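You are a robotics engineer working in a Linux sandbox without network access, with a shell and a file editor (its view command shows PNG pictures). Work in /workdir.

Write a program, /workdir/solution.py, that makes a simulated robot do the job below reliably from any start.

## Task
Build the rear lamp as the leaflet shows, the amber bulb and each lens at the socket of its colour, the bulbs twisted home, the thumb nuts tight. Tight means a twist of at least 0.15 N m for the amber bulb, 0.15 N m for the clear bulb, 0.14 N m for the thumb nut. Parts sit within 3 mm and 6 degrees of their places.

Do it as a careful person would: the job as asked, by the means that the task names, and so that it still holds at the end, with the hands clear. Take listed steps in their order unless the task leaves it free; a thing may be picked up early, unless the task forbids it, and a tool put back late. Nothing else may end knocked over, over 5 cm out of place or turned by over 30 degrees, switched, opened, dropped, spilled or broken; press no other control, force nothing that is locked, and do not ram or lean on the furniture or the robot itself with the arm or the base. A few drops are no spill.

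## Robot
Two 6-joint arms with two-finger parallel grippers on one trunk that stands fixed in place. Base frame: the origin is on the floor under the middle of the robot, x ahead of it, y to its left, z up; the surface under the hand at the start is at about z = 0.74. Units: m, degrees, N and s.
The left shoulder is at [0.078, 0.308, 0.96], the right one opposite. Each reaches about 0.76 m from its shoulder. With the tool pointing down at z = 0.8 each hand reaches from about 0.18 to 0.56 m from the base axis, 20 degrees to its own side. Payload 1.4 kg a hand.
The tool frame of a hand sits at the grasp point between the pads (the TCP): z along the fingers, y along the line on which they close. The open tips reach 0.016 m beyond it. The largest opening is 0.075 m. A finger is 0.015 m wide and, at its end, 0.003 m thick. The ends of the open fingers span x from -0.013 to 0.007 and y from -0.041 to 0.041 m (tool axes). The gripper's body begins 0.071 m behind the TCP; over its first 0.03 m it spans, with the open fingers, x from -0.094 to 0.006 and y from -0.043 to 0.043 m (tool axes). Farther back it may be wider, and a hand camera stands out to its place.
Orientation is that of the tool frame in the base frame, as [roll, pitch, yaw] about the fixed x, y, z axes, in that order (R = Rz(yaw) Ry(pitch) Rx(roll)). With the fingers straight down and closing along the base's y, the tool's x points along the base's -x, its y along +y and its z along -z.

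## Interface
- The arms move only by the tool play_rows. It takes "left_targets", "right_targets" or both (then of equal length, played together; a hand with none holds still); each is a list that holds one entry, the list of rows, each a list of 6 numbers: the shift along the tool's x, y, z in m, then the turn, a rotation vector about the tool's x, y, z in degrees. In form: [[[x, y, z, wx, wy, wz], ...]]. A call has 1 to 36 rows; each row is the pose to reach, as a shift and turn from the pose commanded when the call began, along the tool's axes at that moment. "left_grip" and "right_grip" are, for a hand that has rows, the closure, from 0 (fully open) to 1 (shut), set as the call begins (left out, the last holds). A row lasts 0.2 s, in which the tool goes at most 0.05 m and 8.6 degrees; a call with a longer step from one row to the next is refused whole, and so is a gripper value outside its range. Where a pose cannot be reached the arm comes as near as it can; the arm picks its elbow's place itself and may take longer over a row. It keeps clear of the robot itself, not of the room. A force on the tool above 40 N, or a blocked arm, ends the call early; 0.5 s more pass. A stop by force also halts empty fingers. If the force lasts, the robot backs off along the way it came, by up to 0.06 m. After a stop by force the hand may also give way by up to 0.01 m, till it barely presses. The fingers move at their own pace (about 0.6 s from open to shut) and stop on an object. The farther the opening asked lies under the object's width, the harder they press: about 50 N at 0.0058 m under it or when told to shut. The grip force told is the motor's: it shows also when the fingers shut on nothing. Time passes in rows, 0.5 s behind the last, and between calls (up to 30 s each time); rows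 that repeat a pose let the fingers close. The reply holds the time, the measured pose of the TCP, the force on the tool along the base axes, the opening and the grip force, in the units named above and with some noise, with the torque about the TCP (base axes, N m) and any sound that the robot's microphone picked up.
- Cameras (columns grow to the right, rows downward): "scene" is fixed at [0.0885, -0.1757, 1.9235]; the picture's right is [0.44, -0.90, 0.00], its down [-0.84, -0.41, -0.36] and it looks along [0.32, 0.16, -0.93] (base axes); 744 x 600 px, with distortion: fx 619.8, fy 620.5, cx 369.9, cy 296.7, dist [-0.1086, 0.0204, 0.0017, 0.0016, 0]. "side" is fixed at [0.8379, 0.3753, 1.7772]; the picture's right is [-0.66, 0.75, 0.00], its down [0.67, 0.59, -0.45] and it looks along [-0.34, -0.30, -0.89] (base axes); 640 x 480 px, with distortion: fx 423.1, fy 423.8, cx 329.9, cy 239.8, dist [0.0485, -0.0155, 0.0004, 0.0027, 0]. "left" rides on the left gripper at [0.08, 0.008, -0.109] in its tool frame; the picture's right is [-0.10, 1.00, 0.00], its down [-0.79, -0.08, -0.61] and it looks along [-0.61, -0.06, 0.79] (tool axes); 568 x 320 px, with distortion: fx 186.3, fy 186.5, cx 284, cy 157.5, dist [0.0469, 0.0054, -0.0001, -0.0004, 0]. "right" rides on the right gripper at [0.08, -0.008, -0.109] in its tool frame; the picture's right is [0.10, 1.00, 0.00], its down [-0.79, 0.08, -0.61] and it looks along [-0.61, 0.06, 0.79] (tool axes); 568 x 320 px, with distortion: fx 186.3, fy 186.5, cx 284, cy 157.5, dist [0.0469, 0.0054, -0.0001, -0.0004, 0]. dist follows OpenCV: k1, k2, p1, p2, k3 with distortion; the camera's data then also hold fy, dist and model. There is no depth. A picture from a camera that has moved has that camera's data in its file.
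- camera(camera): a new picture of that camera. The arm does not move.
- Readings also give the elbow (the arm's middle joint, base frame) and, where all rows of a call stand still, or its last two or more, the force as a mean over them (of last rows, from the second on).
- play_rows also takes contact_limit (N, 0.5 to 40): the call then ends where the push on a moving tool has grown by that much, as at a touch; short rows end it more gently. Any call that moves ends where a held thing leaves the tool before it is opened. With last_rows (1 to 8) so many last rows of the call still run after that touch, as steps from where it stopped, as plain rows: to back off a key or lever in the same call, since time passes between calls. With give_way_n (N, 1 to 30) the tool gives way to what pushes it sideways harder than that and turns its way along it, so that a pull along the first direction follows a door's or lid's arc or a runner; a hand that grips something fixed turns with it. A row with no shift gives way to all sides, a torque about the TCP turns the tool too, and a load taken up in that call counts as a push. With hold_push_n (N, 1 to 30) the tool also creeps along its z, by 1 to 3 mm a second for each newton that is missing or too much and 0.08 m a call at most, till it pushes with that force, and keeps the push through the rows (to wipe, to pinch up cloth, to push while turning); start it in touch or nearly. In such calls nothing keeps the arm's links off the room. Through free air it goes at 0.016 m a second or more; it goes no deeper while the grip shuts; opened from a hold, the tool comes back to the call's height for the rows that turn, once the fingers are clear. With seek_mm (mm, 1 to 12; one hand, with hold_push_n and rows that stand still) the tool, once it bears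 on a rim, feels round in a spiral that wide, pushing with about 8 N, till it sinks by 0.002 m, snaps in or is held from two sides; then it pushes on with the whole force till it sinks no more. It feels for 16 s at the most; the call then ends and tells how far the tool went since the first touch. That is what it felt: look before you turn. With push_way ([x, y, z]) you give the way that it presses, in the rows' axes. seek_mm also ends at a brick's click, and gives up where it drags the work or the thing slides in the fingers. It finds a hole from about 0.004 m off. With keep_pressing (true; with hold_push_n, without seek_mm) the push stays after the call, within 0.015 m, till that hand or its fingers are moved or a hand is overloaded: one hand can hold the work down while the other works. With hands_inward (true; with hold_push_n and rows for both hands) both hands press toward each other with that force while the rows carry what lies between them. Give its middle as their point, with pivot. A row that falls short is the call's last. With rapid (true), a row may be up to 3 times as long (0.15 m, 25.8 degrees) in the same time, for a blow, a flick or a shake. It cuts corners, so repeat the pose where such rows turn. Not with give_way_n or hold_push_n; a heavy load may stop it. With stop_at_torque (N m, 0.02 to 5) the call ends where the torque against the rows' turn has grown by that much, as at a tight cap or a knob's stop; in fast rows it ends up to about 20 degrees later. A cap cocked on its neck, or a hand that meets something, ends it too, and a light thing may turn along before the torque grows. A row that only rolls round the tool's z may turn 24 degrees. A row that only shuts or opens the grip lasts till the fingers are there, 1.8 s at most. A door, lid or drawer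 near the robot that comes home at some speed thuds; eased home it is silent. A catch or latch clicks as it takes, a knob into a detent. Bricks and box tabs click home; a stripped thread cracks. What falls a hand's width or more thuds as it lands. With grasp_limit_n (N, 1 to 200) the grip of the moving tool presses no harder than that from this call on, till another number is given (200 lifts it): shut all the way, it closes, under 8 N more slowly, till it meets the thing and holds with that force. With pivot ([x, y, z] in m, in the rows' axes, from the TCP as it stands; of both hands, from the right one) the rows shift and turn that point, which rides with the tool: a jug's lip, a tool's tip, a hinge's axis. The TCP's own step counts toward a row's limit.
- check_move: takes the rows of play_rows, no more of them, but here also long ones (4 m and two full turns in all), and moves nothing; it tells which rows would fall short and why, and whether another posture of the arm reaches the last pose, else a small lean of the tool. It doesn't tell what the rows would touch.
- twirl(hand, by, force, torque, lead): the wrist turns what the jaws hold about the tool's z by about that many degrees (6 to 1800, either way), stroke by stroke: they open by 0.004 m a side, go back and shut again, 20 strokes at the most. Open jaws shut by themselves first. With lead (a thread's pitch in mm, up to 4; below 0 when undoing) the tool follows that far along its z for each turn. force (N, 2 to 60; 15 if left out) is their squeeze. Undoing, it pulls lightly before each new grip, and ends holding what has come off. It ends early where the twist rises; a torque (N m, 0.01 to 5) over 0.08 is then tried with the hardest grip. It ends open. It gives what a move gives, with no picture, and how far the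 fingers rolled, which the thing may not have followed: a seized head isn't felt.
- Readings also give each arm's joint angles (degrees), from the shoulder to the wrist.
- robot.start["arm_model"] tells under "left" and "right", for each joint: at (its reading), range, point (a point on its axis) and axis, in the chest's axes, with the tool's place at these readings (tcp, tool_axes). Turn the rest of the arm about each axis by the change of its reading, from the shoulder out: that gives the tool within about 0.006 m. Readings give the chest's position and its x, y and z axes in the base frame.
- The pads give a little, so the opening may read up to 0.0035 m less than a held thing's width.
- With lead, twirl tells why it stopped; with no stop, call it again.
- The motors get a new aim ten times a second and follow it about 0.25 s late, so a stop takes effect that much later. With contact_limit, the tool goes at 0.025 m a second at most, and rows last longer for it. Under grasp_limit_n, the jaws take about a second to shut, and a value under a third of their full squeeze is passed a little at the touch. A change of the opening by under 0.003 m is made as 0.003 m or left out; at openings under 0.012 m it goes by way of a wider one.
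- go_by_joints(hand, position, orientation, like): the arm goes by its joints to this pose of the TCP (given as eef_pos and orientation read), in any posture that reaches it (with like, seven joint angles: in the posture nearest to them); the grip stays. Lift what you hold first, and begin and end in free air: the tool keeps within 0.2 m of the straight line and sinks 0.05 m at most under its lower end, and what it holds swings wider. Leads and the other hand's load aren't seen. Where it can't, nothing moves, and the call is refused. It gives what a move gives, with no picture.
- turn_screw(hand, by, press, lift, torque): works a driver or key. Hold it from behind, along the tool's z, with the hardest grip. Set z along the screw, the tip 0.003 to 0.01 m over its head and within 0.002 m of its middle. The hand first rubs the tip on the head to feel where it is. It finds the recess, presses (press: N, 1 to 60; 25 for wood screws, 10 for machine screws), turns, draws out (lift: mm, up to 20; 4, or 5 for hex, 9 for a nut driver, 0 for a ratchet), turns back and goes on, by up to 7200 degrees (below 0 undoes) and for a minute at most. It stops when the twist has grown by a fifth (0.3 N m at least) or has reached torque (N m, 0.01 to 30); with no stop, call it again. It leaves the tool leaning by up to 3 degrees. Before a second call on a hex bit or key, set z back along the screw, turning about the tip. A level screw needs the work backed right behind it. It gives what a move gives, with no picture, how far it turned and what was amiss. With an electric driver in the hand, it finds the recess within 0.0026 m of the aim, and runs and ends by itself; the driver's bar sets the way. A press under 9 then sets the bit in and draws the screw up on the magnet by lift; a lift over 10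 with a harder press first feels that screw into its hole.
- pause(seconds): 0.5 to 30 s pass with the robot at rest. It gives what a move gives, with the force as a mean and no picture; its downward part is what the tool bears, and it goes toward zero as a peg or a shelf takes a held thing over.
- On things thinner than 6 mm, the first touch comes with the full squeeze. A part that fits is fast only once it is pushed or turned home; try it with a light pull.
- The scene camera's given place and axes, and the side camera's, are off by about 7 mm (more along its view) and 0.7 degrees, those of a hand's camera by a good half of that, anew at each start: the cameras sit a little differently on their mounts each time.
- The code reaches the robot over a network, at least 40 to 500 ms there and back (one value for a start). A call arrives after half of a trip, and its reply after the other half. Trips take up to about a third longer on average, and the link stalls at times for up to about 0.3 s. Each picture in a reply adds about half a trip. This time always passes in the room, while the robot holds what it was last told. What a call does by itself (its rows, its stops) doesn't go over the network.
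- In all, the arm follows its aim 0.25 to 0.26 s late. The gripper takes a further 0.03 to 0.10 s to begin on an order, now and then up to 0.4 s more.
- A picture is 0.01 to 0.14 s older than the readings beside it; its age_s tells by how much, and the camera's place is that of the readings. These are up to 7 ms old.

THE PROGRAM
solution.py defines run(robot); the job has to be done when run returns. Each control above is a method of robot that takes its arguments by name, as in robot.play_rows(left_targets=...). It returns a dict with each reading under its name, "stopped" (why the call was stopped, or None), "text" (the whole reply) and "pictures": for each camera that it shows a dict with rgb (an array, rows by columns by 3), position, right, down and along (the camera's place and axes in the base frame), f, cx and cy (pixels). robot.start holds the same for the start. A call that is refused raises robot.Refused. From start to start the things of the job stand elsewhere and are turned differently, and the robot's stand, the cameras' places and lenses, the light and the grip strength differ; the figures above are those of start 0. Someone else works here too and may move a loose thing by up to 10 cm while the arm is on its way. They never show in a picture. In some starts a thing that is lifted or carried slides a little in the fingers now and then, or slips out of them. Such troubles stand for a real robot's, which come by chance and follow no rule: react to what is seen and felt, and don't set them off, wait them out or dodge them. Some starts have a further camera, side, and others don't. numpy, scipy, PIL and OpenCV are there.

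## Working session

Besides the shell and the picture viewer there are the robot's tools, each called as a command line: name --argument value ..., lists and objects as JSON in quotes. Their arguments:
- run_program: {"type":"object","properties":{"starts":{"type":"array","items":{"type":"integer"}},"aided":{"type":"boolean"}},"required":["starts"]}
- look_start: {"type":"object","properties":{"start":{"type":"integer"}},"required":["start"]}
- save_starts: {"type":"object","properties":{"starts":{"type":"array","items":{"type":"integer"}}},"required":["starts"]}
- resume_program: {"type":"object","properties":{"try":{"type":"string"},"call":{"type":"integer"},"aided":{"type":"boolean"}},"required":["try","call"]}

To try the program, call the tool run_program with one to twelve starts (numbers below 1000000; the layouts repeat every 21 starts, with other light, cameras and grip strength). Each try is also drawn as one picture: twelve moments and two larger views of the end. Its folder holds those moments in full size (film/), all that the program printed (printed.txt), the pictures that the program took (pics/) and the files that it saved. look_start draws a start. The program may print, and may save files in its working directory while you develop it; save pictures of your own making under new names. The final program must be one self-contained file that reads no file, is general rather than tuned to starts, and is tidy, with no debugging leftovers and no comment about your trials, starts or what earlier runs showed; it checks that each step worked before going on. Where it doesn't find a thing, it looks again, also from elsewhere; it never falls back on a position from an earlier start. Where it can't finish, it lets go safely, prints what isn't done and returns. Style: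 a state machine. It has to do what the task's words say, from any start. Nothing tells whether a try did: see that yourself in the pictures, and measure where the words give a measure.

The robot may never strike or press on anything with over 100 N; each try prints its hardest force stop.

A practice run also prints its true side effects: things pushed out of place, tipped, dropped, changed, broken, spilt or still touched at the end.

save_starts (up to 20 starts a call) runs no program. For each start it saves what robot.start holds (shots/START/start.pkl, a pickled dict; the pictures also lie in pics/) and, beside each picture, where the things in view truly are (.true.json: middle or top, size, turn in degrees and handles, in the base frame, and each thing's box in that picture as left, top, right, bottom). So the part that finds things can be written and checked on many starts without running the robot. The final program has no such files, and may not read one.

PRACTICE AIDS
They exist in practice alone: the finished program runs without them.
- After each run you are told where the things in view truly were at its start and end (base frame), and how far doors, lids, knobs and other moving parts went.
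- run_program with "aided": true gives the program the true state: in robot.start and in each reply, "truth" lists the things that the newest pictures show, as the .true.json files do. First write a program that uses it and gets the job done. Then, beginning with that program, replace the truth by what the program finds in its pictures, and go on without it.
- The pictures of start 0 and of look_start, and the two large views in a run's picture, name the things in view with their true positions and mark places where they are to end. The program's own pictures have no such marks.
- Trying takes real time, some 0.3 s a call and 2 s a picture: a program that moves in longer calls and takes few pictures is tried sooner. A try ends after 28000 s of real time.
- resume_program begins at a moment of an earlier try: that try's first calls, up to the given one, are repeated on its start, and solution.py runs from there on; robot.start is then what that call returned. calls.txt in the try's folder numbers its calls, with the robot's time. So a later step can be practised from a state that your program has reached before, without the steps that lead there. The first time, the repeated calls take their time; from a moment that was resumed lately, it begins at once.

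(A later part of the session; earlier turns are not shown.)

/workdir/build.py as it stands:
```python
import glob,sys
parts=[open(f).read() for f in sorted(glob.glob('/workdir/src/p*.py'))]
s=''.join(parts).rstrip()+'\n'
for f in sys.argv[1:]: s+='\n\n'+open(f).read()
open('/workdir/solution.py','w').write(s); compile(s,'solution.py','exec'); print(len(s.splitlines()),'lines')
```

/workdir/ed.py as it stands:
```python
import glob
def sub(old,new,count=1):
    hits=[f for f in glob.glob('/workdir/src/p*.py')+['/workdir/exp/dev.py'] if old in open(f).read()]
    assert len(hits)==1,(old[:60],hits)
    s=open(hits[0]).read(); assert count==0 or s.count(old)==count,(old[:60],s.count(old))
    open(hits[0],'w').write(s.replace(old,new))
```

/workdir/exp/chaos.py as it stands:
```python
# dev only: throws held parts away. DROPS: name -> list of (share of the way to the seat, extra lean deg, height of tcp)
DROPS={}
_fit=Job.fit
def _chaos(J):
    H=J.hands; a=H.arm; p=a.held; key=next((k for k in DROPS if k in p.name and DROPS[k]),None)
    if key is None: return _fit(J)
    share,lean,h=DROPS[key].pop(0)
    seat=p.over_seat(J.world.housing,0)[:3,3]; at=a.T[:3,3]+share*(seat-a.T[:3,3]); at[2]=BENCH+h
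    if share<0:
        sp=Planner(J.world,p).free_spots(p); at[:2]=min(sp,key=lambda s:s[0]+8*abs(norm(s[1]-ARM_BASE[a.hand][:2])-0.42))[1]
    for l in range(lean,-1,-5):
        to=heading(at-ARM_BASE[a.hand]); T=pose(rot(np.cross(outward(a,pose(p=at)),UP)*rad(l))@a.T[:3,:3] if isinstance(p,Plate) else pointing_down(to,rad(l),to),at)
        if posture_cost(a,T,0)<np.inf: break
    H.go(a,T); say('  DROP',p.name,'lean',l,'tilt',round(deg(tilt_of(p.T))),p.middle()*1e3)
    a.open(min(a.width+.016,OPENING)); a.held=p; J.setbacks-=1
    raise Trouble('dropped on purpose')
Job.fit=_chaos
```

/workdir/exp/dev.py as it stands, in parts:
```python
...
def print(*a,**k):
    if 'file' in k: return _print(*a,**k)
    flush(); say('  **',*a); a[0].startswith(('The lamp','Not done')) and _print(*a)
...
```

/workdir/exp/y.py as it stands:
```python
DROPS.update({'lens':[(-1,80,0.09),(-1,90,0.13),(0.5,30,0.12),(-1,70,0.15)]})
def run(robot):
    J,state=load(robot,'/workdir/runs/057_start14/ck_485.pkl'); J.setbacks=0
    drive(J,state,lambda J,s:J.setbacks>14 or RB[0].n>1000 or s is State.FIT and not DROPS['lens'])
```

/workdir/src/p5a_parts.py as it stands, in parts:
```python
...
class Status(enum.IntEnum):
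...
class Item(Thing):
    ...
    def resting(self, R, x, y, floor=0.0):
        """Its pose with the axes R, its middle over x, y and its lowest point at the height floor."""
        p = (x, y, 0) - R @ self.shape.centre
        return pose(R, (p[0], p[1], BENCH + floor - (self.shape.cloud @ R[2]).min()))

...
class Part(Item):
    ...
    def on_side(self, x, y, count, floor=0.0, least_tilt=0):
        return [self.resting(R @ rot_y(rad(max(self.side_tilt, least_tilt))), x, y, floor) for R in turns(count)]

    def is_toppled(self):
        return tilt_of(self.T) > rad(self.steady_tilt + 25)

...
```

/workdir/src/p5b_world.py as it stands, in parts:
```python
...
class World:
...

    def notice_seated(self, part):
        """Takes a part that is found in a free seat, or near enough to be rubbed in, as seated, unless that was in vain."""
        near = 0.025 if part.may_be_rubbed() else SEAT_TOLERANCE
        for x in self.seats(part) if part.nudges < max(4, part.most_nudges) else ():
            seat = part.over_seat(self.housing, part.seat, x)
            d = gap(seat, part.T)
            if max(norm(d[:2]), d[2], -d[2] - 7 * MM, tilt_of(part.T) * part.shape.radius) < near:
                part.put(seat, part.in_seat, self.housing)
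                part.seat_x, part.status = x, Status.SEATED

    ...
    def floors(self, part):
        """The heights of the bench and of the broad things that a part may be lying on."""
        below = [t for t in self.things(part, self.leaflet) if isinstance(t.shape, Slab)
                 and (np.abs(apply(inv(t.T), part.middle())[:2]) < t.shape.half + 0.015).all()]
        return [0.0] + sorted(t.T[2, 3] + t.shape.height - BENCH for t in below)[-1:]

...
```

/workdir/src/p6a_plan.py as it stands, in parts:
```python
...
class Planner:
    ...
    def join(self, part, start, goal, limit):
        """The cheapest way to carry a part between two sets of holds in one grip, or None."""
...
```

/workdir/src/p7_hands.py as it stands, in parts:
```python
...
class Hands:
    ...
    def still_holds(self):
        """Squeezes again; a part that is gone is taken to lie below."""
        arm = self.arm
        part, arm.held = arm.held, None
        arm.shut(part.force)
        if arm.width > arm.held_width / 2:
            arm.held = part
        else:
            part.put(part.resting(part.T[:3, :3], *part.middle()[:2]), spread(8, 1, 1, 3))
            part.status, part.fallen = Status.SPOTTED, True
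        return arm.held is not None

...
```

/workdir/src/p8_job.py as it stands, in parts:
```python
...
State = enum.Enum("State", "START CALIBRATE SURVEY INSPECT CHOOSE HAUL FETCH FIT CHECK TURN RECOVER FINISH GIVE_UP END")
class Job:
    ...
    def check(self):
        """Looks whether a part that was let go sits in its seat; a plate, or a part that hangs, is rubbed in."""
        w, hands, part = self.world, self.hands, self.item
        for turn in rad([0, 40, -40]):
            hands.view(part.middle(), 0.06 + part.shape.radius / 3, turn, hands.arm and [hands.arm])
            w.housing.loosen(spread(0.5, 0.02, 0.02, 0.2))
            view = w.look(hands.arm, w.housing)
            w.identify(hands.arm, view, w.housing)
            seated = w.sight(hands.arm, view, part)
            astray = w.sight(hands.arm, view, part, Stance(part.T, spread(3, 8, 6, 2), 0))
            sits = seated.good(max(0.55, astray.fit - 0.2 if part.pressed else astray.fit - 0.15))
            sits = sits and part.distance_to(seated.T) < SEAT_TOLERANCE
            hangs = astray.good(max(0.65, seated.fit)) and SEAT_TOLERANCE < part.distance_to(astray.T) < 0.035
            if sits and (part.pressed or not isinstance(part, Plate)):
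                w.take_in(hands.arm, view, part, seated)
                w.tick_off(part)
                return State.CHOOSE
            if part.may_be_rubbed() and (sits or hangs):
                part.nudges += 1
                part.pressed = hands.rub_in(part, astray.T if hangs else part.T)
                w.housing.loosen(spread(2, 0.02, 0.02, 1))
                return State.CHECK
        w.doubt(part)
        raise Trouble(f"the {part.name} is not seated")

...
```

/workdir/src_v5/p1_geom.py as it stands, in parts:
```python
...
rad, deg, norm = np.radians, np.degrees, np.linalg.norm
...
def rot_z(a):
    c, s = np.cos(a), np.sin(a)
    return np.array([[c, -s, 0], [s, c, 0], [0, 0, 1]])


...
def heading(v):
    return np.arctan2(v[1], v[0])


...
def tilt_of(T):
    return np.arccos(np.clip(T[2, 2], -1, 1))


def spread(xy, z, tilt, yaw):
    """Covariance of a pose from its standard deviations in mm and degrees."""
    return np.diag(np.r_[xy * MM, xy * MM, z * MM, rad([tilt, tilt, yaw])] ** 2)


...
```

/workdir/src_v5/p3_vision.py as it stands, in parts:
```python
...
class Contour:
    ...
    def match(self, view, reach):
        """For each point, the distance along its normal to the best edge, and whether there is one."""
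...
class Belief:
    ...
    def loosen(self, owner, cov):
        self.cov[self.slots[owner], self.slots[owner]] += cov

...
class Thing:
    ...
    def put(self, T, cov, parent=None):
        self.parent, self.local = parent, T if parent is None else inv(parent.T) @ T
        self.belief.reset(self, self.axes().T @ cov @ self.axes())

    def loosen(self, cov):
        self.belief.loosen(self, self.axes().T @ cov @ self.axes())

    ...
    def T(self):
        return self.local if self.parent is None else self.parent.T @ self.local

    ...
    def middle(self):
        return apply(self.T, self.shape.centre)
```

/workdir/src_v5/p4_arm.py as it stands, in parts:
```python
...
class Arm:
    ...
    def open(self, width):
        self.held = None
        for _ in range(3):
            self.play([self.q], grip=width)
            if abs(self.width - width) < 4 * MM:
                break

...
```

resume_program --try "runs/057_start14" --call 485 --aided true

```text
start 14: the program ran to its end; ended at 1322 s after 80 calls; force stops 0; side effects: none; picture: runs/060_start14/film.png
truly, at the start (base frame, m): lamp housing middle [0.575, -0.014, 0.764], turned -90.0 degrees; reflector bowl middle [0.453, 0.475, 0.756], turned 128.0 degrees; amber lens middle [0.513, -0.51, 0.759], turned 3.0 degrees; reflector bowl middle [0.531, 0.336, 0.764], turned -83.0 degrees; red lens middle [0.44, -0.117, 0.759], turned -26.0 degrees; reflector bowl middle [0.701, -0.015, 0.756], turned -122.0 degrees; clear lens middle [0.548, -0.348, 0.759], turned 28.0 degrees; blue seal middle [0.697, 0.346, 0.758], turned -63.0 degrees; chrome bezel middle [0.668, -0.385, 0.76], turned -87.0 degrees; amber bulb middle [0.378, 0.235, 0.751], turned -53.0 degrees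; clear bulb middle [0.435, 0.021, 0.751], turned 159.0 degrees; clear bulb middle [0.367, 0.351, 0.751], turned -45.0 degrees; thumb nut middle [0.388, -0.271, 0.747], turned 120.0 degrees; thumb nut middle [0.445, -0.452, 0.747], turned -158.0 degrees; bulb block middle [0.433, 0.276, 0.748], turned -90.0 degrees; reflector block middle [0.53, 0.299, 0.747], turned -98.0 degrees
truly, at the end (base frame, m): lamp housing middle [0.444, -0.102, 0.764], turned -75.0 degrees; reflector bowl middle [0.418, -0.032, 0.764], turned 32.0 degrees; amber lens middle [0.462, -0.311, 0.759], turned -41.0 degrees; reflector bowl middle [0.437, -0.104, 0.764], turned -127.0 degrees; red lens middle [0.369, -0.352, 0.759], turned -137.0 degrees; reflector bowl middle [0.457, -0.174, 0.764], turned -62.0 degrees; clear lens middle [0.426, -0.378, 0.76], turned 113.0 degrees; blue seal middle [0.437, -0.104, 0.771], turned -75.0 degrees; chrome bezel middle [0.668, -0.385, 0.76], turned -87.0 degrees; amber bulb middle [0.418, -0.032, 0.777], turned 101.0 degrees; clear bulb middle [0.437, -0.104, 0.777], turned 30.0 degrees; clear bulb middle [0.457, -0.175, 0.777], turned -180.0 degrees; thumb nut middle [0.388, -0.271, 0.747], turned 120.0 degrees; thumb nut middle [0.445, -0.452, 0.747], turned -158.0 degrees; bezel rest middle [0.668, -0.385, 0.748], turned -87.0 degrees; leaflet middle [0.868, -0.127, 0.873], turned -94.0 degrees
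~~~~~~~^^^^^^^^^^^^^^^^^^^^^^^^^^^^^^^^^
  File "solution.py", line 2488, in move_away
    way = Planner(self.world, part, lenient=lenient).relay(part, goal, keep_out, onward)
  File "solution.py", line 1815, in relay
    for T in part.set_downs(x, y):
             ~~~~~~~~~~~~~~^^^^^^
  File "solution.py", line 1285, in set_downs
    sides = self.on_side(x, y, 8, least_tilt=90 * (tilt_of(self.T) > rad(135))) * self.is_toppled()
            ~~~~~~~~~~~~~~~~~~~~~~~~~~~~~~~~~~~~~~~~~~~~~~~~~~~~~~~~~~~~~~~~~~~~^~~~~~~~~~~~~~~~~~~
TypeError: can't multiply sequence by non-int of type 'numpy.bool'

setbacks 0
```

```bash
cd /workdir && cat > ed1.py <<'EOF'
from ed import sub
sub('''        sides = self.on_side(x, y, 8, least_tilt=90 * (tilt_of(self.T) > rad(135))) * self.is_toppled()
''','''        sides = self.on_side(x, y, 8, least_tilt=90 * (tilt_of(self.T) > rad(135))) if self.is_toppled() else []
''')
EOF
python3 ed1.py; cut -c1-200 runs/060_start14/log.txt | head -60; python3 build.py exp/dev.py exp/chaos.py exp/y.py
```

```text
FIT red lens @485 t0
  DROP red lens lean 70 tilt 62 [ 428.9 -360.5  817. ]
  ** fit: dropped on purpose
RECOVER red lens @487 t1152
  shut 0.0 30.4 z84
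INSPECT red lens @493 t1161
  L498 housing 0.96/245e[-1,1,0] | bezel 0.80/105e[-2,2,-1] | amber lens 0.89/50e[0,1,0] | clear lens 0.80/88e[0,1,1] | nut 1.00/36e[-1,2,0] | nut 0.97/44e[-1,2,0] | red lens? 0.05>0.39/184e[52,-7,19]
  L500 housing 0.98/90e[-1,1,0] | bezel 0.87/144e[-2,2,-1] | amber lens 0.88/152e[0,1,0] | clear lens 0.85/43e[0,2,1] | nut 1.00/43e[-1,2,0] | nut 1.00/35e[-1,2,0] | red lens? 0.06>0.19/111e[52,-7,19]
  L502 bezel 0.91/152e[-2,2,-1] | amber lens 0.92/77e[0,1,0] | clear lens 0.89/67e[0,2,1] | nut 1.00/30e[-1,2,0] | red lens? 0.13>0.23/164e[52,-7,19]t180/63
SURVEY red lens @502 t1181
  survey scene [ 334. -610.  586.] leaflet  | reflector block  | bulb block  | red lens e[1,-4,0]t180/0
INSPECT red lens @504 t1188
  L507 housing 0.90/229e[-1,1,0] | bezel 0.74/103e[-2,2,-1] | clear lens 0.75/78e[0,1,1] | nut 1.00/42e[-1,2,0] | red lens 0.34>1.00/125e[0,2,0]t180/180
FETCH red lens @507 t1195
  pick clear lens [ 548.2 -346.5  759.7] right cost 1.1 lean 15 pitch 15 -> [ 456.2 -173.8  775.5]
  L509 bezel 0.83/140e[-2,2,-1] | amber lens 0.70/110e[0,1,0] | clear lens 0.77~0.78/159e[0,1,1]
  L511 bezel 0.85/134e[-2,2,-1] | amber lens? 0.60/96e[0,1,0] | clear lens 0.81/171e[0,1,1]
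  settled [-1.  -0.5  0.7] 1
  shut 57.6 21.7 z29
  L517 clear lens 0.86/118e[-1,1,1]t1/4
FIT clear lens @517 t1214
  DROP clear lens lean 80 tilt 62 [ 501.3 -370.5  862.9]
  ** fit: dropped on purpose
RECOVER clear lens @519 t1222
  shut 0.0 26.5 z126
INSPECT clear lens @525 t1231
  L528 bezel 0.73/107e[-2,2,-1] | amber lens 0.86/124e[0,1,0] | nut 1.00/56e[-1,2,0] | clear lens? 0.46>0.52/94e[71,-13,18]t176/63
  L530 housing 0.93/228e[-1,1,0] | bezel 0.70/173e[-2,2,-1] | red lens? 0.03/98e[10,0,0]t179/180 | nut 0.98/58e[-1,2,0] | clear lens? 0.43>0.55/102e[71,-13,18]t176/63
  L532 bezel 0.89/190e[-2,2,-1] | amber lens 0.93/39e[0,1,0] | nut 1.00/39e[-1,2,0] | clear lens? 0.49>0.50/102e[71,-13,18]t176/63
SURVEY clear lens @532 t1249
  survey scene [ 334. -612.  586.] leaflet  | reflector block  | bulb block  | clear lens e[17,3,-1]t176/0
INSPECT clear lens @534 t1257
  L537 housing 0.91/233e[0,1,0] | bezel 0.79/104e[-1,2,-1] | red lens? 0.06/94e[10,0,0]t179/180 | amber lens 0.85/80e[0,1,0] | nut 1.00/42e[0,2,0] | nut 1.00/50e[0,2,0] | clear lens 0.54>1.00/93e[0,2,
FETCH red lens @537 t1264
  pick amber lens [ 513.3 -509.2  759.3] right cost 1.1 lean 15 pitch 15 -> [417.1 -31.3 775.6]
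  L539 bezel 0.77/193e[-1,2,-1] | amber lens 0.83/158e[1,1,0]
  L541 bezel 0.89/183e[-1,2,-1] | amber lens 0.76~0.76/170e[1,2,0]
  settled [ 0.6 -1.1  1.2] 1
  shut 58.2 22.6 z30
  L548 amber lens 0.82/127e[0,0,1]t1/1
FIT amber lens @548 t1285
  DROP amber lens lean 30 tilt 16 [ 466.6 -267.6  848.8]
  ** fit: dropped on purpose
RECOVER amber lens @550 t1291
  shut 0.0 25.6 z117
INSPECT amber lens @556 t1299
  L561 housing 0.90/323e[-1,1,0] | bezel 0.80/105e[-1,2,-1] | clear lens? 0.37/137e[5,23,-1]t175/180 | nut 0.99/73e[0,2,0] | nut 1.00/23e[0,2,0] | amber lens? 0.07>0.39/154e[5,43,8]t180/16
  L563 housing 0.95/69e[0,1,0] | bezel 0.93/272e[-1,2,-1] | nut 1.00/41e[0,2,0] | amber lens? 0.11>0.41/170e[5,43,8]t180/16
  L565 housing 0.89/82e[0,2,0] | bezel 0.74/112e[-1,3,-1] | red lens? 0.11/165e[10,1,0]t180/180 | clear lens? 0.40/84e[5,24,-1]t175/180 | nut 1.00/44e[0,3,0] | amber lens 0.07>0.81/110e[-1,3,0]t180/17
FETCH red lens @565 t1321
Traceback (most recent call last):
  File "solution.py", line 2748, in drive
    state=J.step(state); flush()
  File "solution.py", line 2367, in step
    return getattr(self, state.name.lower())()
           ~~~~~~~~~~~~~~~~~~~~~~~~~~~~~~~~~^^
  File "solution.py", line 2514, in fetch
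    if (any(self.move_away(part, (), goal, lenient=lenient) for part, _, goal in tasks)
        ~~~^^^^^^^^^^^^^^^^^^^^^^^^^^^^^^^^^^^^^^^^^^^^^^^^^^^^^^^^^^^^^^^^^^^^^^^^^^^^
  File "solution.py", line 2514, in <genexpr>
2779 lines
```

```bash
cd /workdir && grep -n "slipped\|left the\|stopped" runs/0[3-5]*/log.txt | cut -c1-220 | head -30; grep -n -B6 -A8 "stopped\|slipped" runs/050_start4/log.txt | cut -c1-200 | head -40
```

```text
runs/030_start0/log.txt:218:  ** fetch: the left arm stopped: stopped in row 7 (left hand): the arm was blocked; the commanded pose is now the measured one
runs/031_start0/log.txt:7:   pic ['stopped', 'text', 'taken', 'truth', 'pictures'] None [ 1.3 -0.2 -3.   0.2  0.2 -0.5] [ 0.9  0.3 -0.5 -5.4  2.5  0.5] [-29.6  -3.2   0.1   2.2  -9.9   0. ]
runs/038_start1/log.txt:219:  ** fit: the left arm stopped: stopped in row 6 (left hand): the held thing left the tool; the commanded pose is now the measured one
runs/043_start1/log.txt:262:  ** recover: the right arm stopped: stopped in row 7 (right hand): the held thing left the tool; the commanded pose is now the measured one
runs/043_start1/log.txt:405:  ** fit: the right arm stopped: stopped in row 13 (right hand): the held thing left the tool; the commanded pose is now the measured one
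runs/043_start1/log.txt:407:  ** recover: the clear lens slipped out
runs/044_start1/log.txt:15:TRY -3 -3 [-1.5 -0.3  0.1] -> [ 5.9 -5.9 -8.7] 12.7 [-3.   2.6  3.3] ["left joints allow a turn about the tool's z of: [110.0, -120.0]", 'the left tool went since the first touch: [0.0062, -0.0
runs/050_start4/log.txt:300:  ** fit: the right arm stopped: stopped in row 1 (right hand): the held thing left the tool; the commanded pose is now the measured one
runs/050_start4/log.txt:302:  ** recover: the amber lens slipped out
294-  L505 bezel 0.83/219e[-11,3,0] | amber lens 0.83/154e[-4,2,0]
295-  L507 bezel? 0.64/201e[-11,3,0] | amber lens 0.80~0.80/145e[-3,2,0]
296-  settled [-0.5  0.9 -0.3] 2
297-  shut 58.1 20.6 z28
298-  L514 amber lens? 0.12>0.14/110e[15,-11,31]t53/0
299-FIT amber lens @514 t966
300:  ** fit: the right arm stopped: stopped in row 1 (right hand): the held thing left the tool; the commanded pose is now the measured one
301-RECOVER amber lens @515 t967
302:  ** recover: the amber lens slipped out
303-RECOVER amber lens @517 t970
304-INSPECT amber lens @518 t971
305-  !! 519 right hand out of reach, approached as far as the arm can: row 1 (row 1: the arm can't take that pose from this posture; short by 0.044 m and 3.0 degrees)
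306-  L522 bezel 0.71/193e[-11,3,0] | amber lens 0.85~0.88/120e[-1,0,0]
307-FETCH amber lens @522 t975
308-  pick amber lens [ 533.5 -602.6  759.2] right cost 1.9 lean 26 pitch 25 -> [455.7 -45.5 775.9]
309-  L525 bezel 0.85/187e[-10,3,0] | amber lens 0.82/156e[-3,2,0]
310-  L527 amber lens 0.79~0.82/149e[-2,2,0]
```

```bash
cd /workdir && sed -n 210,222p runs/038_start1/log.txt | cut -c1-170; echo; sed -n 252,264p runs/043_start1/log.txt | cut -c1-170; echo;  sed -n 397,408p runs/043_start1/log.txt | cut -c1-170; ls runs | tr '\n' ' ' | cut -c300-
```

```text
  L378 seal 0.98/664e[-1,8,0]
  L380 seal 0.95/634e[-2,8,0]
  settled [ 1.  -0.5  1.5] 0
  shut 17.3 21.8 z29
  L385 seal 0.93/561e[-2,8,1]t1/1
FIT seal @385 t654
  L387 housing 0.69~0.70/653e[-2,10,0] | seal 0.94/561e[-2,11,-1]t2/2
  L389 housing? 0.62/650e[-2,10,0] | seal 0.96/560e[-2,11,0]t1/1
  settled [-0.5 -0.  -2. ] 2
  ** fit: the left arm stopped: stopped in row 6 (left hand): the held thing left the tool; the commanded pose is now the measured one
RECOVER seal @392 t668
INSPECT seal @394 t671
  L399 housing? 0.46/603e[-2,9,0] | seal 0.00>0.90/385e[-3,11,-7]

  settled [0.  0.8 0.1] 3
  stir [-0.6  2.2  8.1] [-1.7 -3.6  8. ]
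  stir [-0.8  1.2  7.2] [-2.6  1.  -0.7]
  L451 housing 0.79/170e[-4,10,0] | refl? 0.50~0.50/118e[-8,3,3]t20/0
  settled [ 0.9 -0.1  1.2] 1
  stir [1.6 0.4 8.3] [-2.7 -3.7  7.3]
  stir [1.9 0.6 8.7] [-2.2  0.9 -0.1]
  ** fit: the reflector does not go in
RECOVER reflector @456 t876
  L458 refl? 0.44>0.54/54e[-8,3,3]t21/1
  ** recover: the right arm stopped: stopped in row 7 (right hand): the held thing left the tool; the commanded pose is now the measured one
RECOVER reflector @459 t881
INSPECT housing @462 t885

FETCH amber lens @719 t1355
  pick clear lens [ 516.1 -344.4  759.8] right cost 1.0 lean 15 pitch 15 -> [460.6 -12.6 775.6]
  L721 bezel? 0.65/89e[-5,9,-1] | amber lens 0.86/130e[-4,8,0] | nut 1.00/37e[-4,10,0] | nut 1.00/60e[-6,10,0] | clear lens 0.80/153e[-4,10,1]
  L723 bezel? 0.64/88e[-5,9,-1] | amber lens 0.85/137e[-5,8,0] | nut 0.96/25e[-4,10,0] | nut 1.00/67e[-6,10,0] | clear lens 0.86/154e[-4,10,1]
  settled [ 1.4 -0.5  1.7] 1
  shut 58.1 23.7 z30
  L729 clear lens 0.89/112e[-4,8,2]t1/3
FIT clear lens @729 t1369
  ** fit: the right arm stopped: stopped in row 13 (right hand): the held thing left the tool; the commanded pose is now the measured one
RECOVER clear lens @730 t1372
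  ** recover: the clear lens slipped out
RECOVER clear lens @732 t1375
026_start0 027_start0 028_start0 029_start0 030_start0 031_start0 032_start0 033_start0 034_start0 035_start0 036_start0 037_start0 038_start1 038_start2 038_start3 039_start3 040_start1 041_start1 042_start1 043_start1 043_start2 043_start3 043_start4 044_start1 045_start1 046_start1 047_start1 048_start1 049_start2 049_start3 049_start4 049_start6 050_start2 050_start3 050_start4 050_start6 051_start6 052_start2 053_start10 053_start11 053_start5 053_start7 053_start8 053_start9 054_start9 055_start9 056_start5 057_start12 057_start13 057_start14 057_start15 057_start16 057_start5 058_start13 059_start13 060_start14 
```

```bash
cd /workdir && cat > ed1.py <<'EOF'
from ed import sub
sub('''            part.put(part.resting(part.T[:3, :3], *part.middle()[:2]), spread(8, 1, 1, 3))
            part.status, part.fallen = Status.SPOTTED, True
''','''            self.world.note_fall(part)
''')
sub('''        """Squeezes again; a part that is gone is taken to lie below."""
''','''        """Squeezes again, and tells whether the part is still there."""
''')
sub('''    def notice_seated(self, part):''','''    def note_fall(self, part):
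        """A dropped part may have knocked others on. On the open bench a small one bounces, and is lost."""
        for other in self.small_parts:
            if other.status == Status.KNOWN and norm((other.middle() - part.middle())[:2]) < 0.1 + part.shape.radius:
                other.status = Status.SPOTTED
        floor = self.floors(part)[-1]
        part.put(part.resting(rot_z(heading(part.T[:3, 0])), *part.middle()[:2], floor), spread(8, 1, 1, 3))
        part.status, part.fallen = Status.SPOTTED if floor or isinstance(part, Plate) else Status.LOST, True

    def notice_seated(self, part):''')
sub('''        w.housing.loosen(spread(2, 0.02, 0.02, 1))
        return State.CHOOSE

    def finish''','''        w.housing.loosen(spread(2, 0.02, 0.02, 1))
        return State.SURVEY if self.calibrated else State.CHOOSE

    def finish''')
EOF
python3 ed1.py; python3 build.py exp/dev.py exp/chaos.py exp/y.py
```

```text
2787 lines
```

resume_program --try "runs/057_start14" --call 485 --aided true

```text
start 14: the program ran to its end; ended at 2346 s after 527 calls; force stops 0; side effects: lamp lens on the floor; picture: runs/061_start14/film.png
truly, at the start (base frame, m): lamp housing middle [0.575, -0.014, 0.764], turned -90.0 degrees; reflector bowl middle [0.453, 0.475, 0.756], turned 128.0 degrees; amber lens middle [0.513, -0.51, 0.759], turned 3.0 degrees; reflector bowl middle [0.531, 0.336, 0.764], turned -83.0 degrees; red lens middle [0.44, -0.117, 0.759], turned -26.0 degrees; reflector bowl middle [0.701, -0.015, 0.756], turned -122.0 degrees; clear lens middle [0.548, -0.348, 0.759], turned 28.0 degrees; blue seal middle [0.697, 0.346, 0.758], turned -63.0 degrees; chrome bezel middle [0.668, -0.385, 0.76], turned -87.0 degrees;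 amber bulb middle [0.378, 0.235, 0.751], turned -53.0 degrees; clear bulb middle [0.435, 0.021, 0.751], turned 159.0 degrees; clear bulb middle [0.367, 0.351, 0.751], turned -45.0 degrees; thumb nut middle [0.388, -0.271, 0.747], turned 120.0 degrees; thumb nut middle [0.445, -0.452, 0.747], turned -158.0 degrees; bulb block middle [0.433, 0.276, 0.748], turned -90.0 degrees; reflector block middle [0.53, 0.299, 0.747], turned -98.0 degrees
truly, at the end (base frame, m): lamp housing middle [0.444, -0.102, 0.764], turned -75.0 degrees; reflector bowl middle [0.418, -0.032, 0.764], turned 32.0 degrees; amber lens middle [0.391, 0.551, 0.759], turned 174.0 degrees; reflector bowl middle [0.437, -0.104, 0.764], turned -127.0 degrees; red lens middle [0.046, -0.325, 0.019], turned -144.0 degrees; reflector bowl middle [0.457, -0.174, 0.764], turned -62.0 degrees; clear lens middle [0.43, -0.371, 0.759], turned 117.0 degrees; blue seal middle [0.437, -0.103, 0.771], turned -75.0 degrees; chrome bezel middle [0.668, -0.385, 0.76], turned -87.0 degrees; amber bulb middle [0.418, -0.032, 0.777], turned 101.0 degrees; clear bulb middle [0.437, -0.104, 0.777], turned 30.0 degrees; clear bulb middle [0.457, -0.175, 0.777], turned -180.0 degrees; thumb nut middle [0.388, -0.271, 0.747], turned 120.0 degrees; thumb nut middle [0.445, -0.452, 0.747], turned -158.0 degrees; bulb block middle [0.433, 0.276, 0.748], turned -90.0 degrees; reflector block middle [0.53, 0.299, 0.747], turned -98.0 degrees
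setbacks 0
```

```bash
cd /workdir && cat > lg.py <<'EOF'
import sys,re,glob
# lg.py RUN [from] [to]: log with only the current item's sightings
d=glob.glob(f'/workdir/runs/{sys.argv[1]}*')[0] if not sys.argv[1].startswith('runs') else sys.argv[1]
lo,hi=[int(a) for a in (sys.argv[2:]+['0','99999'][len(sys.argv)-2:])]
n=0; key=''
for l in open(d+'/log.txt'):
    l=l.rstrip(); m=re.search(r'@(\d+)|^  L(\d+)',l)
    if m: n=int(m.group(1) or m.group(2))
    m=re.match(r'[A-Z]+ (.*) @',l) or re.match(r'  pick (.*?) \[',l)
    if m: key=m.group(1).replace('reflector','refl').replace('thumb ','')
    if not lo<=n<=hi or l.startswith(('  unsure','  settled')): continue
    if l.startswith('  L'):
        h,_,r=l.strip().partition(' '); l='  '+h+' '+' | '.join(p for p in r.split(' | ') if p.startswith(key) or '>' in p)
    print(l[:190])
EOF
python3 lg.py 061
```

```text
FIT red lens @485 t0
  DROP red lens lean 70 tilt 62 [ 428.7 -360.7  817.4]
  !! 487 heard: thud
  ** fit: dropped on purpose
RECOVER red lens @487 t1152
  !! 488 heard: thud
  shut 0.0 29.5 z85
SURVEY red lens @493 t1161
  survey scene [ 334. -610.  586.] leaflet  | reflector block  | bulb block  | red lens LOST | clear lens e[0,2,1] | thumb nut e[-1,2,0] | thumb nut e[-1,2,0]
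  survey side [ 334. -610.  586.] leaflet  | reflector block  | bulb block  | red lens LOST | clear lens e[0,2,1] | thumb nut e[-1,2,0] | thumb nut e[-1,2,0]
  survey left [ 334. -610.  586.] leaflet  | reflector block e[-1,-1,-3] | bulb block e[3,2,0] | red lens LOST | clear lens e[0,2,1] | thumb nut e[-1,2,0] | thumb nut e[-1,2,0]
  survey left [ 334. -610.  586.] leaflet  | reflector block e[-1,-1,-3] | bulb block e[3,2,0] | red lens LOST | clear lens e[0,2,1] | thumb nut e[-1,2,0] | thumb nut e[-1,2,0]
  L506 
  survey left [ 334. -610.  586.] leaflet  | reflector block e[-2,-1,-3] | bulb block e[3,2,0] | red lens LOST | clear lens e[0,2,1] | thumb nut e[-1,2,0] | thumb nut e[-1,2,0]
  survey left [ 334. -610.  586.] leaflet  | reflector block e[-2,-1,-3] | bulb block e[3,2,0] | red lens LOST | clear lens e[0,2,1] | thumb nut e[-1,2,0] | thumb nut e[-1,2,0]
  L515 
  survey right [ 334. -610.  586.] leaflet  | reflector block  | bulb block  | red lens LOST | clear lens e[0,1,1] | thumb nut e[-1,2,0] | thumb nut e[-1,2,0]
  L518 
  survey right [ 334. -610.  586.] leaflet e[-96,13,-132] | reflector block  | bulb block  | red lens LOST | clear lens e[0,1,1] | thumb nut e[-1,2,0] | thumb nut e[-1,2,0]
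  survey right [ 334. -610.  586.] leaflet  | reflector block  | bulb block  | red lens LOST | clear lens e[0,1,1] | thumb nut e[-1,2,0] | thumb nut e[-1,2,0]
  L524 
  survey right [ 334. -610.  586.] leaflet  | reflector block  | bulb block  | red lens LOST | clear lens e[0,1,1] | thumb nut e[-1,2,0] | thumb nut e[-1,2,0]
INSPECT clear lens @525 t1214
  L527 clear lens 0.78~0.75/136e[0,1,1]
INSPECT thumb nut @527 t1218
  L529 nut 1.00/37e[-1,2,-1]
INSPECT thumb nut @529 t1221
  L531 nut 0.89/61e[-1,2,-1] | nut 0.97/39e[-1,2,0]
FETCH amber lens @531 t1224
  pick clear lens [ 548.  -346.4  760.1] right cost 1.1 lean 15 pitch 15 -> [ 455.7 -174.   775.6]
  L533 clear lens 0.81/159e[0,1,1]
  L535 clear lens 0.80~0.82/171e[-1,1,1]
  shut 57.4 21.4 z30
  L541 clear lens 0.86/121e[0,1,0]t1/4
FIT clear lens @541 t1242
  DROP clear lens lean 80 tilt 61 [ 502.1 -349.2  860.7]
  ** fit: dropped on purpose
RECOVER clear lens @543 t1250
  shut 0.0 44.9 z125
SURVEY clear lens @549 t1259
  survey scene [ 334. -612.  586.] leaflet  | reflector block  | bulb block  | red lens LOST | clear lens e[4,9,0]t180/0 | thumb nut e[-1,2,0]
  survey side [ 334. -612.  586.] leaflet  | reflector block  | bulb block  | red lens LOST | clear lens e[4,9,0]t180/0 | thumb nut e[-1,2,0]
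  survey left [ 334. -612.  586.] leaflet  | reflector block e[-2,-1,-3] | bulb block e[2,2,0] | red lens LOST | clear lens e[4,9,0]t180/0 | thumb nut e[-1,2,0]
  survey left [ 334. -612.  586.] leaflet  | reflector block e[-2,-1,-3] | bulb block e[2,2,0] | red lens LOST | clear lens e[4,9,0]t180/0 | thumb nut e[-1,2,0]
  L561 
  survey left [ 334. -612.  586.] leaflet  | reflector block e[-2,-1,-3] | bulb block e[2,2,0] | red lens LOST | clear lens e[4,9,0]t180/0 | thumb nut e[-1,2,-1]
  survey left [ 334. -612.  586.] leaflet  | reflector block e[-2,-1,-3] | bulb block e[2,2,0] | red lens LOST | clear lens e[4,9,0]t180/0 | thumb nut e[-1,2,-1]
  L570 
  survey right [ 334. -612.  586.] leaflet  | reflector block  | bulb block  | red lens LOST | clear lens e[4,9,0]t180/0 | thumb nut e[-1,2,-1]
  L573 
  survey right [ 334. -612.  586.] leaflet e[-96,13,-132] | reflector block  | bulb block  | red lens LOST | clear lens e[4,9,0]t180/0 | thumb nut e[-1,2,-1]
  survey right [ 334. -612.  586.] leaflet  | reflector block  | bulb block  | red lens LOST | clear lens e[4,9,0]t180/0 | thumb nut e[-1,2,-1]
  L579 
  survey right [ 334. -612.  586.] leaflet  | reflector block  | bulb block  | red lens LOST | clear lens e[4,9,0]t180/0 | thumb nut e[-1,2,-1]
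INSPECT thumb nut @580 t1312
  L582 nut 0.97/37e[-1,2,-1] | clear lens 0.51>0.78/219e[0,3,0]t180/180
FETCH amber lens @582 t1316
  pick amber lens [ 512.9 -509.2  759. ] right cost 1.1 lean 15 pitch 15 -> [417.3 -31.5 775.6]
  L584 amber lens 0.84/161e[0,1,0]
  L586 amber lens 0.77~0.78/170e[0,1,0]
  shut 58.4 22.9 z27
  L591 amber lens 0.80/125e[-1,1,0]t1/2
FIT amber lens @591 t1333
  DROP amber lens lean 30 tilt 17 [ 464.6 -268.8  850.1]
  ** fit: dropped on purpose
RECOVER amber lens @593 t1339
  shut 0.0 24.3 z117
SURVEY amber lens @599 t1347
  survey scene [ 334. -612.  586.] leaflet  | reflector block  | bulb block  | red lens LOST | amber lens e[-13,32,31]t180/0 | clear lens e[4,25,0]t180/180 | thumb nut e[-1,2,0]
  survey side [ 334. -612.  586.] leaflet  | reflector block  | bulb block  | red lens LOST | amber lens e[-13,32,31]t180/0 | clear lens e[4,25,0]t180/180 | thumb nut e[-1,2,0]
  survey left [ 334. -612.  586.] leaflet  | reflector block e[-1,-1,-3] | bulb block e[3,3,0] | red lens LOST | amber lens e[-13,32,31]t180/0 | clear lens e[4,25,0]t180/180 | thumb nut e[-1
  survey left [ 334. -612.  586.] leaflet  | reflector block e[-1,-1,-3] | bulb block e[3,3,0] | red lens LOST | amber lens e[-13,32,31]t180/0 | clear lens e[4,25,0]t180/180 | thumb nut e[-1
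  L611 
  survey left [ 334. -612.  586.] leaflet  | reflector block e[-1,-1,-3] | bulb block e[3,3,0] | red lens LOST | amber lens e[-13,32,31]t180/0 | clear lens e[4,25,0]t180/180 | thumb nut e[-1
  survey left [ 334. -612.  586.] leaflet  | reflector block e[-1,-1,-3] | bulb block e[3,3,0] | red lens LOST | amber lens e[-13,32,31]t180/0 | clear lens e[4,25,0]t180/180 | thumb nut e[-1
  L620 
  survey right [ 334. -612.  586.] leaflet  | reflector block  | bulb block  | red lens LOST | amber lens e[-13,32,31]t180/0 | clear lens e[3,25,0]t180/180 | thumb nut e[-1,2,0]
  L623 
  survey right [ 334. -612.  586.] leaflet e[-95,13,-132] | reflector block  | bulb block  | red lens LOST | amber lens e[-13,32,31]t180/0 | clear lens e[3,25,0]t180/180 | thumb nut e[-1,2,0
  survey right [ 334. -612.  586.] leaflet  | reflector block  | bulb block  | red lens LOST | amber lens e[-13,32,31]t180/0 | clear lens e[3,25,0]t180/180 | thumb nut e[-1,2,0]
  L629 
  survey right [ 334. -612.  586.] leaflet  | reflector block  | bulb block  | red lens LOST | amber lens e[-13,32,31]t180/0 | clear lens e[3,25,0]t180/180 | thumb nut e[-1,2,0]
INSPECT clear lens @630 t1398
  L634 clear lens 0.45>0.96/125e[0,3,0]t180/180
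INSPECT amber lens @634 t1405
  L636 amber lens 0.32>0.93/126e[-2,4,0]t180/180
FETCH amber lens @636 t1412
  pick amber lens [ 475.9 -296.4  759. ] right cost 3.6 lean 30 pitch 150 -> [554.  -60.4 772.7]
  L638 amber lens 0.92/108e[-2,3,0]t180/180
  L640 amber lens 0.92/126e[-2,3,0]t180/180
  shut 64.2 23.2 z47
  L645 amber lens 0.91/106e[0,3,0]t179/179
  L648 amber lens 1.00/105e[-2,5,-2]t104/105
  release amber lens off [0.7 0.  0.2] tilt 0.6 F [1.3 0.  2.8]
  L652 amber lens? 0.08>0.42/143e[-2,-29,9]t180/104
INSPECT amber lens @652 t1460
  L654 amber lens 0.05>0.64/141e[-5,0,0]t180/180
FETCH amber lens @654 t1467
  pick amber lens [551.9 -11.8 758.9] right cost 3.2 lean 40 pitch 140 -> [584.  -10.4 772.7]
  L656 amber lens 0.61~0.61/207e[-3,1,0]t180/180
  L658 amber lens 0.54~0.57/217e[-3,1,0]t180/180
  shut 65.0 21.9 z45
  L663 amber lens? 0.52>0.52/189e[-3,1,-1]t179/179
  L665 amber lens 0.61/188e[-2,3,2]t104/103
  release amber lens off [-2.4  0.  -0.6] tilt 0.7 F [-1.4 -0.4  2.4]
  L669 amber lens? 0.03>0.30/171e[-1,-30,9]t180/104
INSPECT amber lens @669 t1508
  L673 amber lens? 0.03>0.36/141e[-1,-30,9]t180/104
  L675 amber lens? 0.00>0.07/94e[-57,-75,9]t180/104
  L677 amber lens? 0.00~0.00/107e[-57,-75,9]t180/104
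SURVEY amber lens @677 t1536
  survey scene [ 334. -610.  586.] leaflet  | reflector block  | bulb block  | red lens LOST | amber lens e[7,0,0]t180/0
  survey side [ 334. -610.  586.] leaflet  | reflector block  | bulb block  | red lens LOST | amber lens e[7,0,0]t180/0
  survey left [ 334. -610.  586.] leaflet  | reflector block e[-2,0,-3] | bulb block e[2,3,0] | red lens LOST | amber lens e[7,0,0]t180/0
  survey left [ 334. -610.  586.] leaflet  | reflector block e[-2,0,-3] | bulb block e[2,3,0] | red lens LOST | amber lens e[7,0,0]t180/0
  L689 
  survey left [ 334. -610.  586.] leaflet  | reflector block e[-2,0,-3] | bulb block e[2,3,0] | red lens LOST | amber lens e[7,0,0]t180/0
  survey left [ 334. -610.  586.] leaflet  | reflector block e[-2,0,-3] | bulb block e[2,3,0] | red lens LOST | amber lens e[7,0,0]t180/0
  L698 
  survey right [ 334. -610.  586.] leaflet  | reflector block  | bulb block  | red lens LOST | amber lens e[7,0,0]t180/0
  L702 
  survey right [ 334. -610.  586.] leaflet e[-96,14,-132] | reflector block  | bulb block  | red lens LOST | amber lens e[7,0,0]t180/0
  L706 
  survey right [ 334. -610.  586.] leaflet  | reflector block  | bulb block  | red lens LOST | amber lens e[7,0,0]t180/0
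  L710 
  survey right [ 334. -610.  586.] leaflet  | reflector block  | bulb block  | red lens LOST | amber lens e[7,0,0]t180/0
INSPECT amber lens @711 t1596
  L717 amber lens 0.33>0.56/155e[-2,2,0]t180/180
FETCH amber lens @717 t1612
  pick amber lens [639.1  86.5 759. ] left cost 2.8 lean 45 pitch 135 -> [437.  507.  772.7]
  L721 amber lens 0.58~0.57/210e[-2,3,0]t180/180
  L723 amber lens 0.60~0.66/200e[-3,3,0]t180/180
  shut 63.8 19.9 z47
  L729 amber lens? 0.54~0.47/174e[-5,1,0]t177/179
  L731 amber lens? 0.54~0.47/172e[-3,2,6]t103/105
  release amber lens off [-5.5  0.  -1.4] tilt 0.5 F [-4.  -0.2  4.3]
  L735 amber lens? 0.06>0.37/101e[18,-26,9]t180/104
INSPECT amber lens @735 t1656
  L738 amber lens? 0.04>0.49/129e[18,-26,9]t180/104
  L741 amber lens 0.03>0.88/103e[2,2,0]t180/180
FETCH amber lens @741 t1671
  pick amber lens [409.7 549.9 759. ] left cost 2.8 lean 45 pitch 135 -> [437.  507.  772.7]
  L745 amber lens 0.58~0.61/201e[2,1,0]t180/180
  L747 amber lens 0.61~0.62/201e[1,1,0]t180/180
  shut 63.8 22.9 z43
  L752 amber lens 0.68/167e[-1,-1,1]t180/180
  L754 amber lens 0.56~0.48/168e[0,1,4]t105/104
  release amber lens off [-3.9  0.  -1. ] tilt 0.3 F [0.3 0.5 2.9]
  L758 amber lens? 0.06>0.39/150e[24,-26,9]t180/104
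INSPECT amber lens @758 t1714
  L761 amber lens? 0.03>0.33/147e[24,-26,9]t180/104
  L764 amber lens 0.05>0.80/103e[4,1,0]t180/180
FETCH amber lens @764 t1728
  pick amber lens [406.8 548.2 759. ] left cost 2.8 lean 40 pitch 140 -> [437.  507.  772.7]
  L768 amber lens 0.60~0.61/191e[4,1,0]t180/180
  L770 amber lens 0.64~0.66/195e[4,1,0]t180/180
  shut 63.8 22.0 z46
  L775 amber lens 0.70/171e[1,-1,1]t177/177
  L777 amber lens 0.55~0.56/173e[2,0,4]t106/105
  release amber lens off [-3.   0.  -0.7] tilt 0.4 F [-2.9 -0.8  3.2]
  L781 amber lens? 0.05>0.50/151e[25,-23,9]t180/104
INSPECT amber lens @781 t1771
  L784 amber lens? 0.04>0.40/152e[25,-23,9]t180/104
  L787 amber lens 0.07>0.85/106e[5,0,0]t180/180
FETCH amber lens @787 t1785
  pick amber lens [404.6 543.6 759. ] left cost 2.7 lean 40 pitch 140 -> [437.  507.  772.7]
  L791 amber lens 0.60~0.62/191e[4,0,0]t180/180
  L793 amber lens 0.64~0.66/197e[4,-1,0]t180/180
  shut 63.8 21.7 z45
  L798 amber lens 0.69/170e[3,-1,0]t179/179
  L800 amber lens 0.55~0.57/170e[3,0,4]t105/104
  release amber lens off [-3.6  0.  -0.9] tilt 0.3 F [0.4 0.1 2.4]
  L804 amber lens? 0.07>0.34/97e[28,-24,9]t180/104
INSPECT amber lens @804 t1828
  L807 amber lens? 0.05>0.39/154e[28,-24,9]t180/104
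  L810 amber lens 0.06>0.82/107e[7,0,0]t180/180
FETCH amber lens @810 t1842
  pick amber lens [402.5 544.7 759. ] left cost 2.7 lean 40 pitch 140 -> [437.  507.  772.7]
  L814 amber lens 0.61~0.64/190e[6,0,0]t180/180
  L816 amber lens 0.64~0.66/195e[6,-1,0]t180/180
  shut 65.0 22.4 z44
  L821 amber lens 0.71/170e[5,-2,0]t180/180
  L823 amber lens 0.55~0.56/171e[5,0,4]t106/105
  release amber lens off [-3.4  0.  -0.9] tilt 0.2 F [-0.6 -0.1  3.5]
  L827 amber lens? 0.08>0.50/146e[29,-20,9]t180/104
INSPECT amber lens @827 t1884
  L830 amber lens 0.07>1.00/121e[7,-1,0]t180/180
FETCH amber lens @830 t1892
  pick amber lens [403.4 540.3 759. ] left cost 2.7 lean 40 pitch 140 -> [437.  507.  772.7]
  L834 amber lens 0.67~0.68/192e[7,-1,0]t180/180
  L836 amber lens 0.65~0.62/194e[7,-1,0]t180/180
  shut 63.8 21.5 z44
  L842 amber lens 0.69/169e[6,-1,0]t179/179
  L844 amber lens 0.55~0.56/170e[6,0,4]t105/105
  release amber lens off [-2.8  0.  -0.7] tilt 0.7 F [-2.5 -0.7  3.9]
  L848 amber lens? 0.07>0.49/143e[30,-23,9]t180/104
INSPECT amber lens @848 t1937
  L851 amber lens? 0.05>0.36/149e[30,-23,9]t180/104
  L854 amber lens 0.09>0.82/105e[9,-1,0]t180/180
FETCH amber lens @854 t1951
  pick amber lens [400.7 544.4 759. ] left cost 2.7 lean 40 pitch 140 -> [437.  507.  772.7]
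  L856 amber lens 0.58~0.65/189e[8,-1,0]t180/180
  L858 amber lens 0.64~0.64/190e[9,-1,0]t180/180
  shut 65.0 22.0 z45
  L866 amber lens 0.69/175e[7,0,0]t179/179
  L868 amber lens? 0.55~0.53/174e[7,-2,5]t105/105
  release amber lens off [-3.8  0.  -1. ] tilt 0.8 F [-2.2 -0.4  2.3]
  L872 amber lens? 0.07>0.49/148e[29,-25,9]t180/104
INSPECT amber lens @872 t1999
  L875 amber lens? 0.01>0.43/128e[29,-25,9]t180/104
  L878 amber lens 0.06>0.84/105e[10,-1,0]t180/180
FETCH amber lens @878 t2013
  pick amber lens [403.  543.6 759. ] left cost 2.7 lean 40 pitch 140 -> [437.  507.  772.7]
  L882 amber lens 0.60~0.61/189e[10,-1,0]t180/180
  L884 amber lens 0.72~0.69/192e[10,-2,0]t180/180
  shut 63.8 21.2 z45
  L889 amber lens 0.64/164e[7,-3,0]t177/177
  L891 amber lens 0.57~0.59/169e[8,-2,4]t105/104
  release amber lens off [-4.  0. -1.] tilt 0.7 F [-0.5  0.4  2.8]
  L895 amber lens? 0.07>0.36/94e[31,-30,9]t180/104
INSPECT amber lens @895 t2054
  L898 amber lens? 0.04>0.37/150e[31,-30,9]t180/104
  L901 amber lens 0.07>0.81/103e[11,-2,0]t180/180
FETCH amber lens @901 t2067
  pick amber lens [403.6 548.8 759. ] left cost 2.7 lean 40 pitch 140 -> [437.  507.  772.7]
  L905 amber lens 0.70~0.65/189e[10,-2,0]t180/180
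  L907 amber lens 0.66~0.67/194e[10,-2,0]t180/180
  shut 63.8 22.4 z45
  L912 amber lens 0.75/169e[9,-4,0]t180/180
  L914 amber lens? 0.54>0.57/170e[9,-2,5]t105/105
  release amber lens off [-4.2  0.  -1.1] tilt 0.3 F [-0.6  0.1  2.4]
  L918 amber lens? 0.06>0.47/147e[33,-26,9]t180/104
INSPECT amber lens @918 t2110
  L921 amber lens? 0.04>0.39/152e[33,-26,9]t180/104
  L924 amber lens 0.06>0.86/106e[12,-3,0]t180/180
FETCH amber lens @924 t2124
  pick amber lens [402.7 543.9 759. ] left cost 2.7 lean 40 pitch 140 -> [437.  507.  772.7]
  L926 amber lens 0.65~0.67/189e[12,-3,0]t180/180
  L928 amber lens 0.61~0.63/194e[12,-3,0]t180/180
  shut 63.8 22.6 z46
  L935 amber lens 0.74/174e[10,-3,0]t180/180
  L937 amber lens 0.57~0.59/173e[10,-3,4]t105/104
  release amber lens off [-3.5  0.  -0.9] tilt 0.7 F [-0.7  0.2  2. ]
  L941 amber lens? 0.09>0.48/148e[34,-23,9]t180/104
INSPECT amber lens @941 t2169
  L944 amber lens 0.07>1.00/123e[12,-3,0]t180/180
FETCH amber lens @944 t2177
  pick amber lens [401.3 541.1 758.9] left cost 2.7 lean 40 pitch 140 -> [437.  507.  772.7]
  L948 amber lens 0.65~0.67/189e[12,-3,0]t180/180
  L950 amber lens 0.62~0.63/191e[12,-3,0]t180/179
  shut 63.8 23.3 z44
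  L957 amber lens 0.73/168e[12,-4,0]t179/179
  L959 amber lens? 0.53>0.57/171e[11,-3,4]t105/105
  release amber lens off [-3.4  0.  -0.9] tilt 0.6 F [-1.5 -0.2  4.1]
  L963 amber lens? 0.06>0.50/147e[36,-27,9]t180/104
INSPECT amber lens @963 t2224
  L966 amber lens? 0.06>0.43/134e[36,-27,9]t180/104
  L969 amber lens 0.07>0.81/106e[14,-3,0]t180/180
FETCH amber lens @969 t2238
  pick amber lens [402.1 545.2 759. ] left cost 2.7 lean 40 pitch 140 -> [437.  507.  772.7]
  L973 amber lens 0.61~0.60/190e[14,-3,0]t180/180
  L975 amber lens 0.68~0.65/192e[14,-3,0]t180/180
  shut 63.8 22.0 z43
  L981 amber lens 0.70/164e[13,-4,1]t178/179
  L983 amber lens 0.56~0.57/166e[13,-3,4]t105/105
  release amber lens off [-3.1  0.  -0.8] tilt 0.5 F [-1.6 -0.8  3.1]
  L987 amber lens? 0.07>0.51/144e[37,-24,9]t180/104
INSPECT amber lens @987 t2284
  L990 amber lens? 0.08>0.34/129e[37,-24,9]t180/104
  L993 amber lens 0.05>0.84/106e[15,-4,0]t180/180
FETCH amber lens @993 t2297
  pick amber lens [400.3 541.4 759. ] left cost 2.7 lean 40 pitch 140 -> [437.  507.  772.7]
  L997 amber lens 0.61~0.62/189e[15,-4,0]t180/180
  L999 amber lens 0.62~0.64/192e[15,-4,0]t180/180
  shut 63.8 22.1 z44
  L1006 amber lens 0.72/168e[14,-6,0]t178/179
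  L1008 amber lens 0.55~0.53/168e[13,-3,4]t105/104
  release amber lens off [-3.3  0.  -0.8] tilt 0.7 F [-1.1 -1.6  3.6]
  L1012 amber lens? 0.06>0.50/146e[32,-30,9]t180/104
END CHOOSE calls 1012 t 2344.7 real 572 cpu 221 setbacks 0
```

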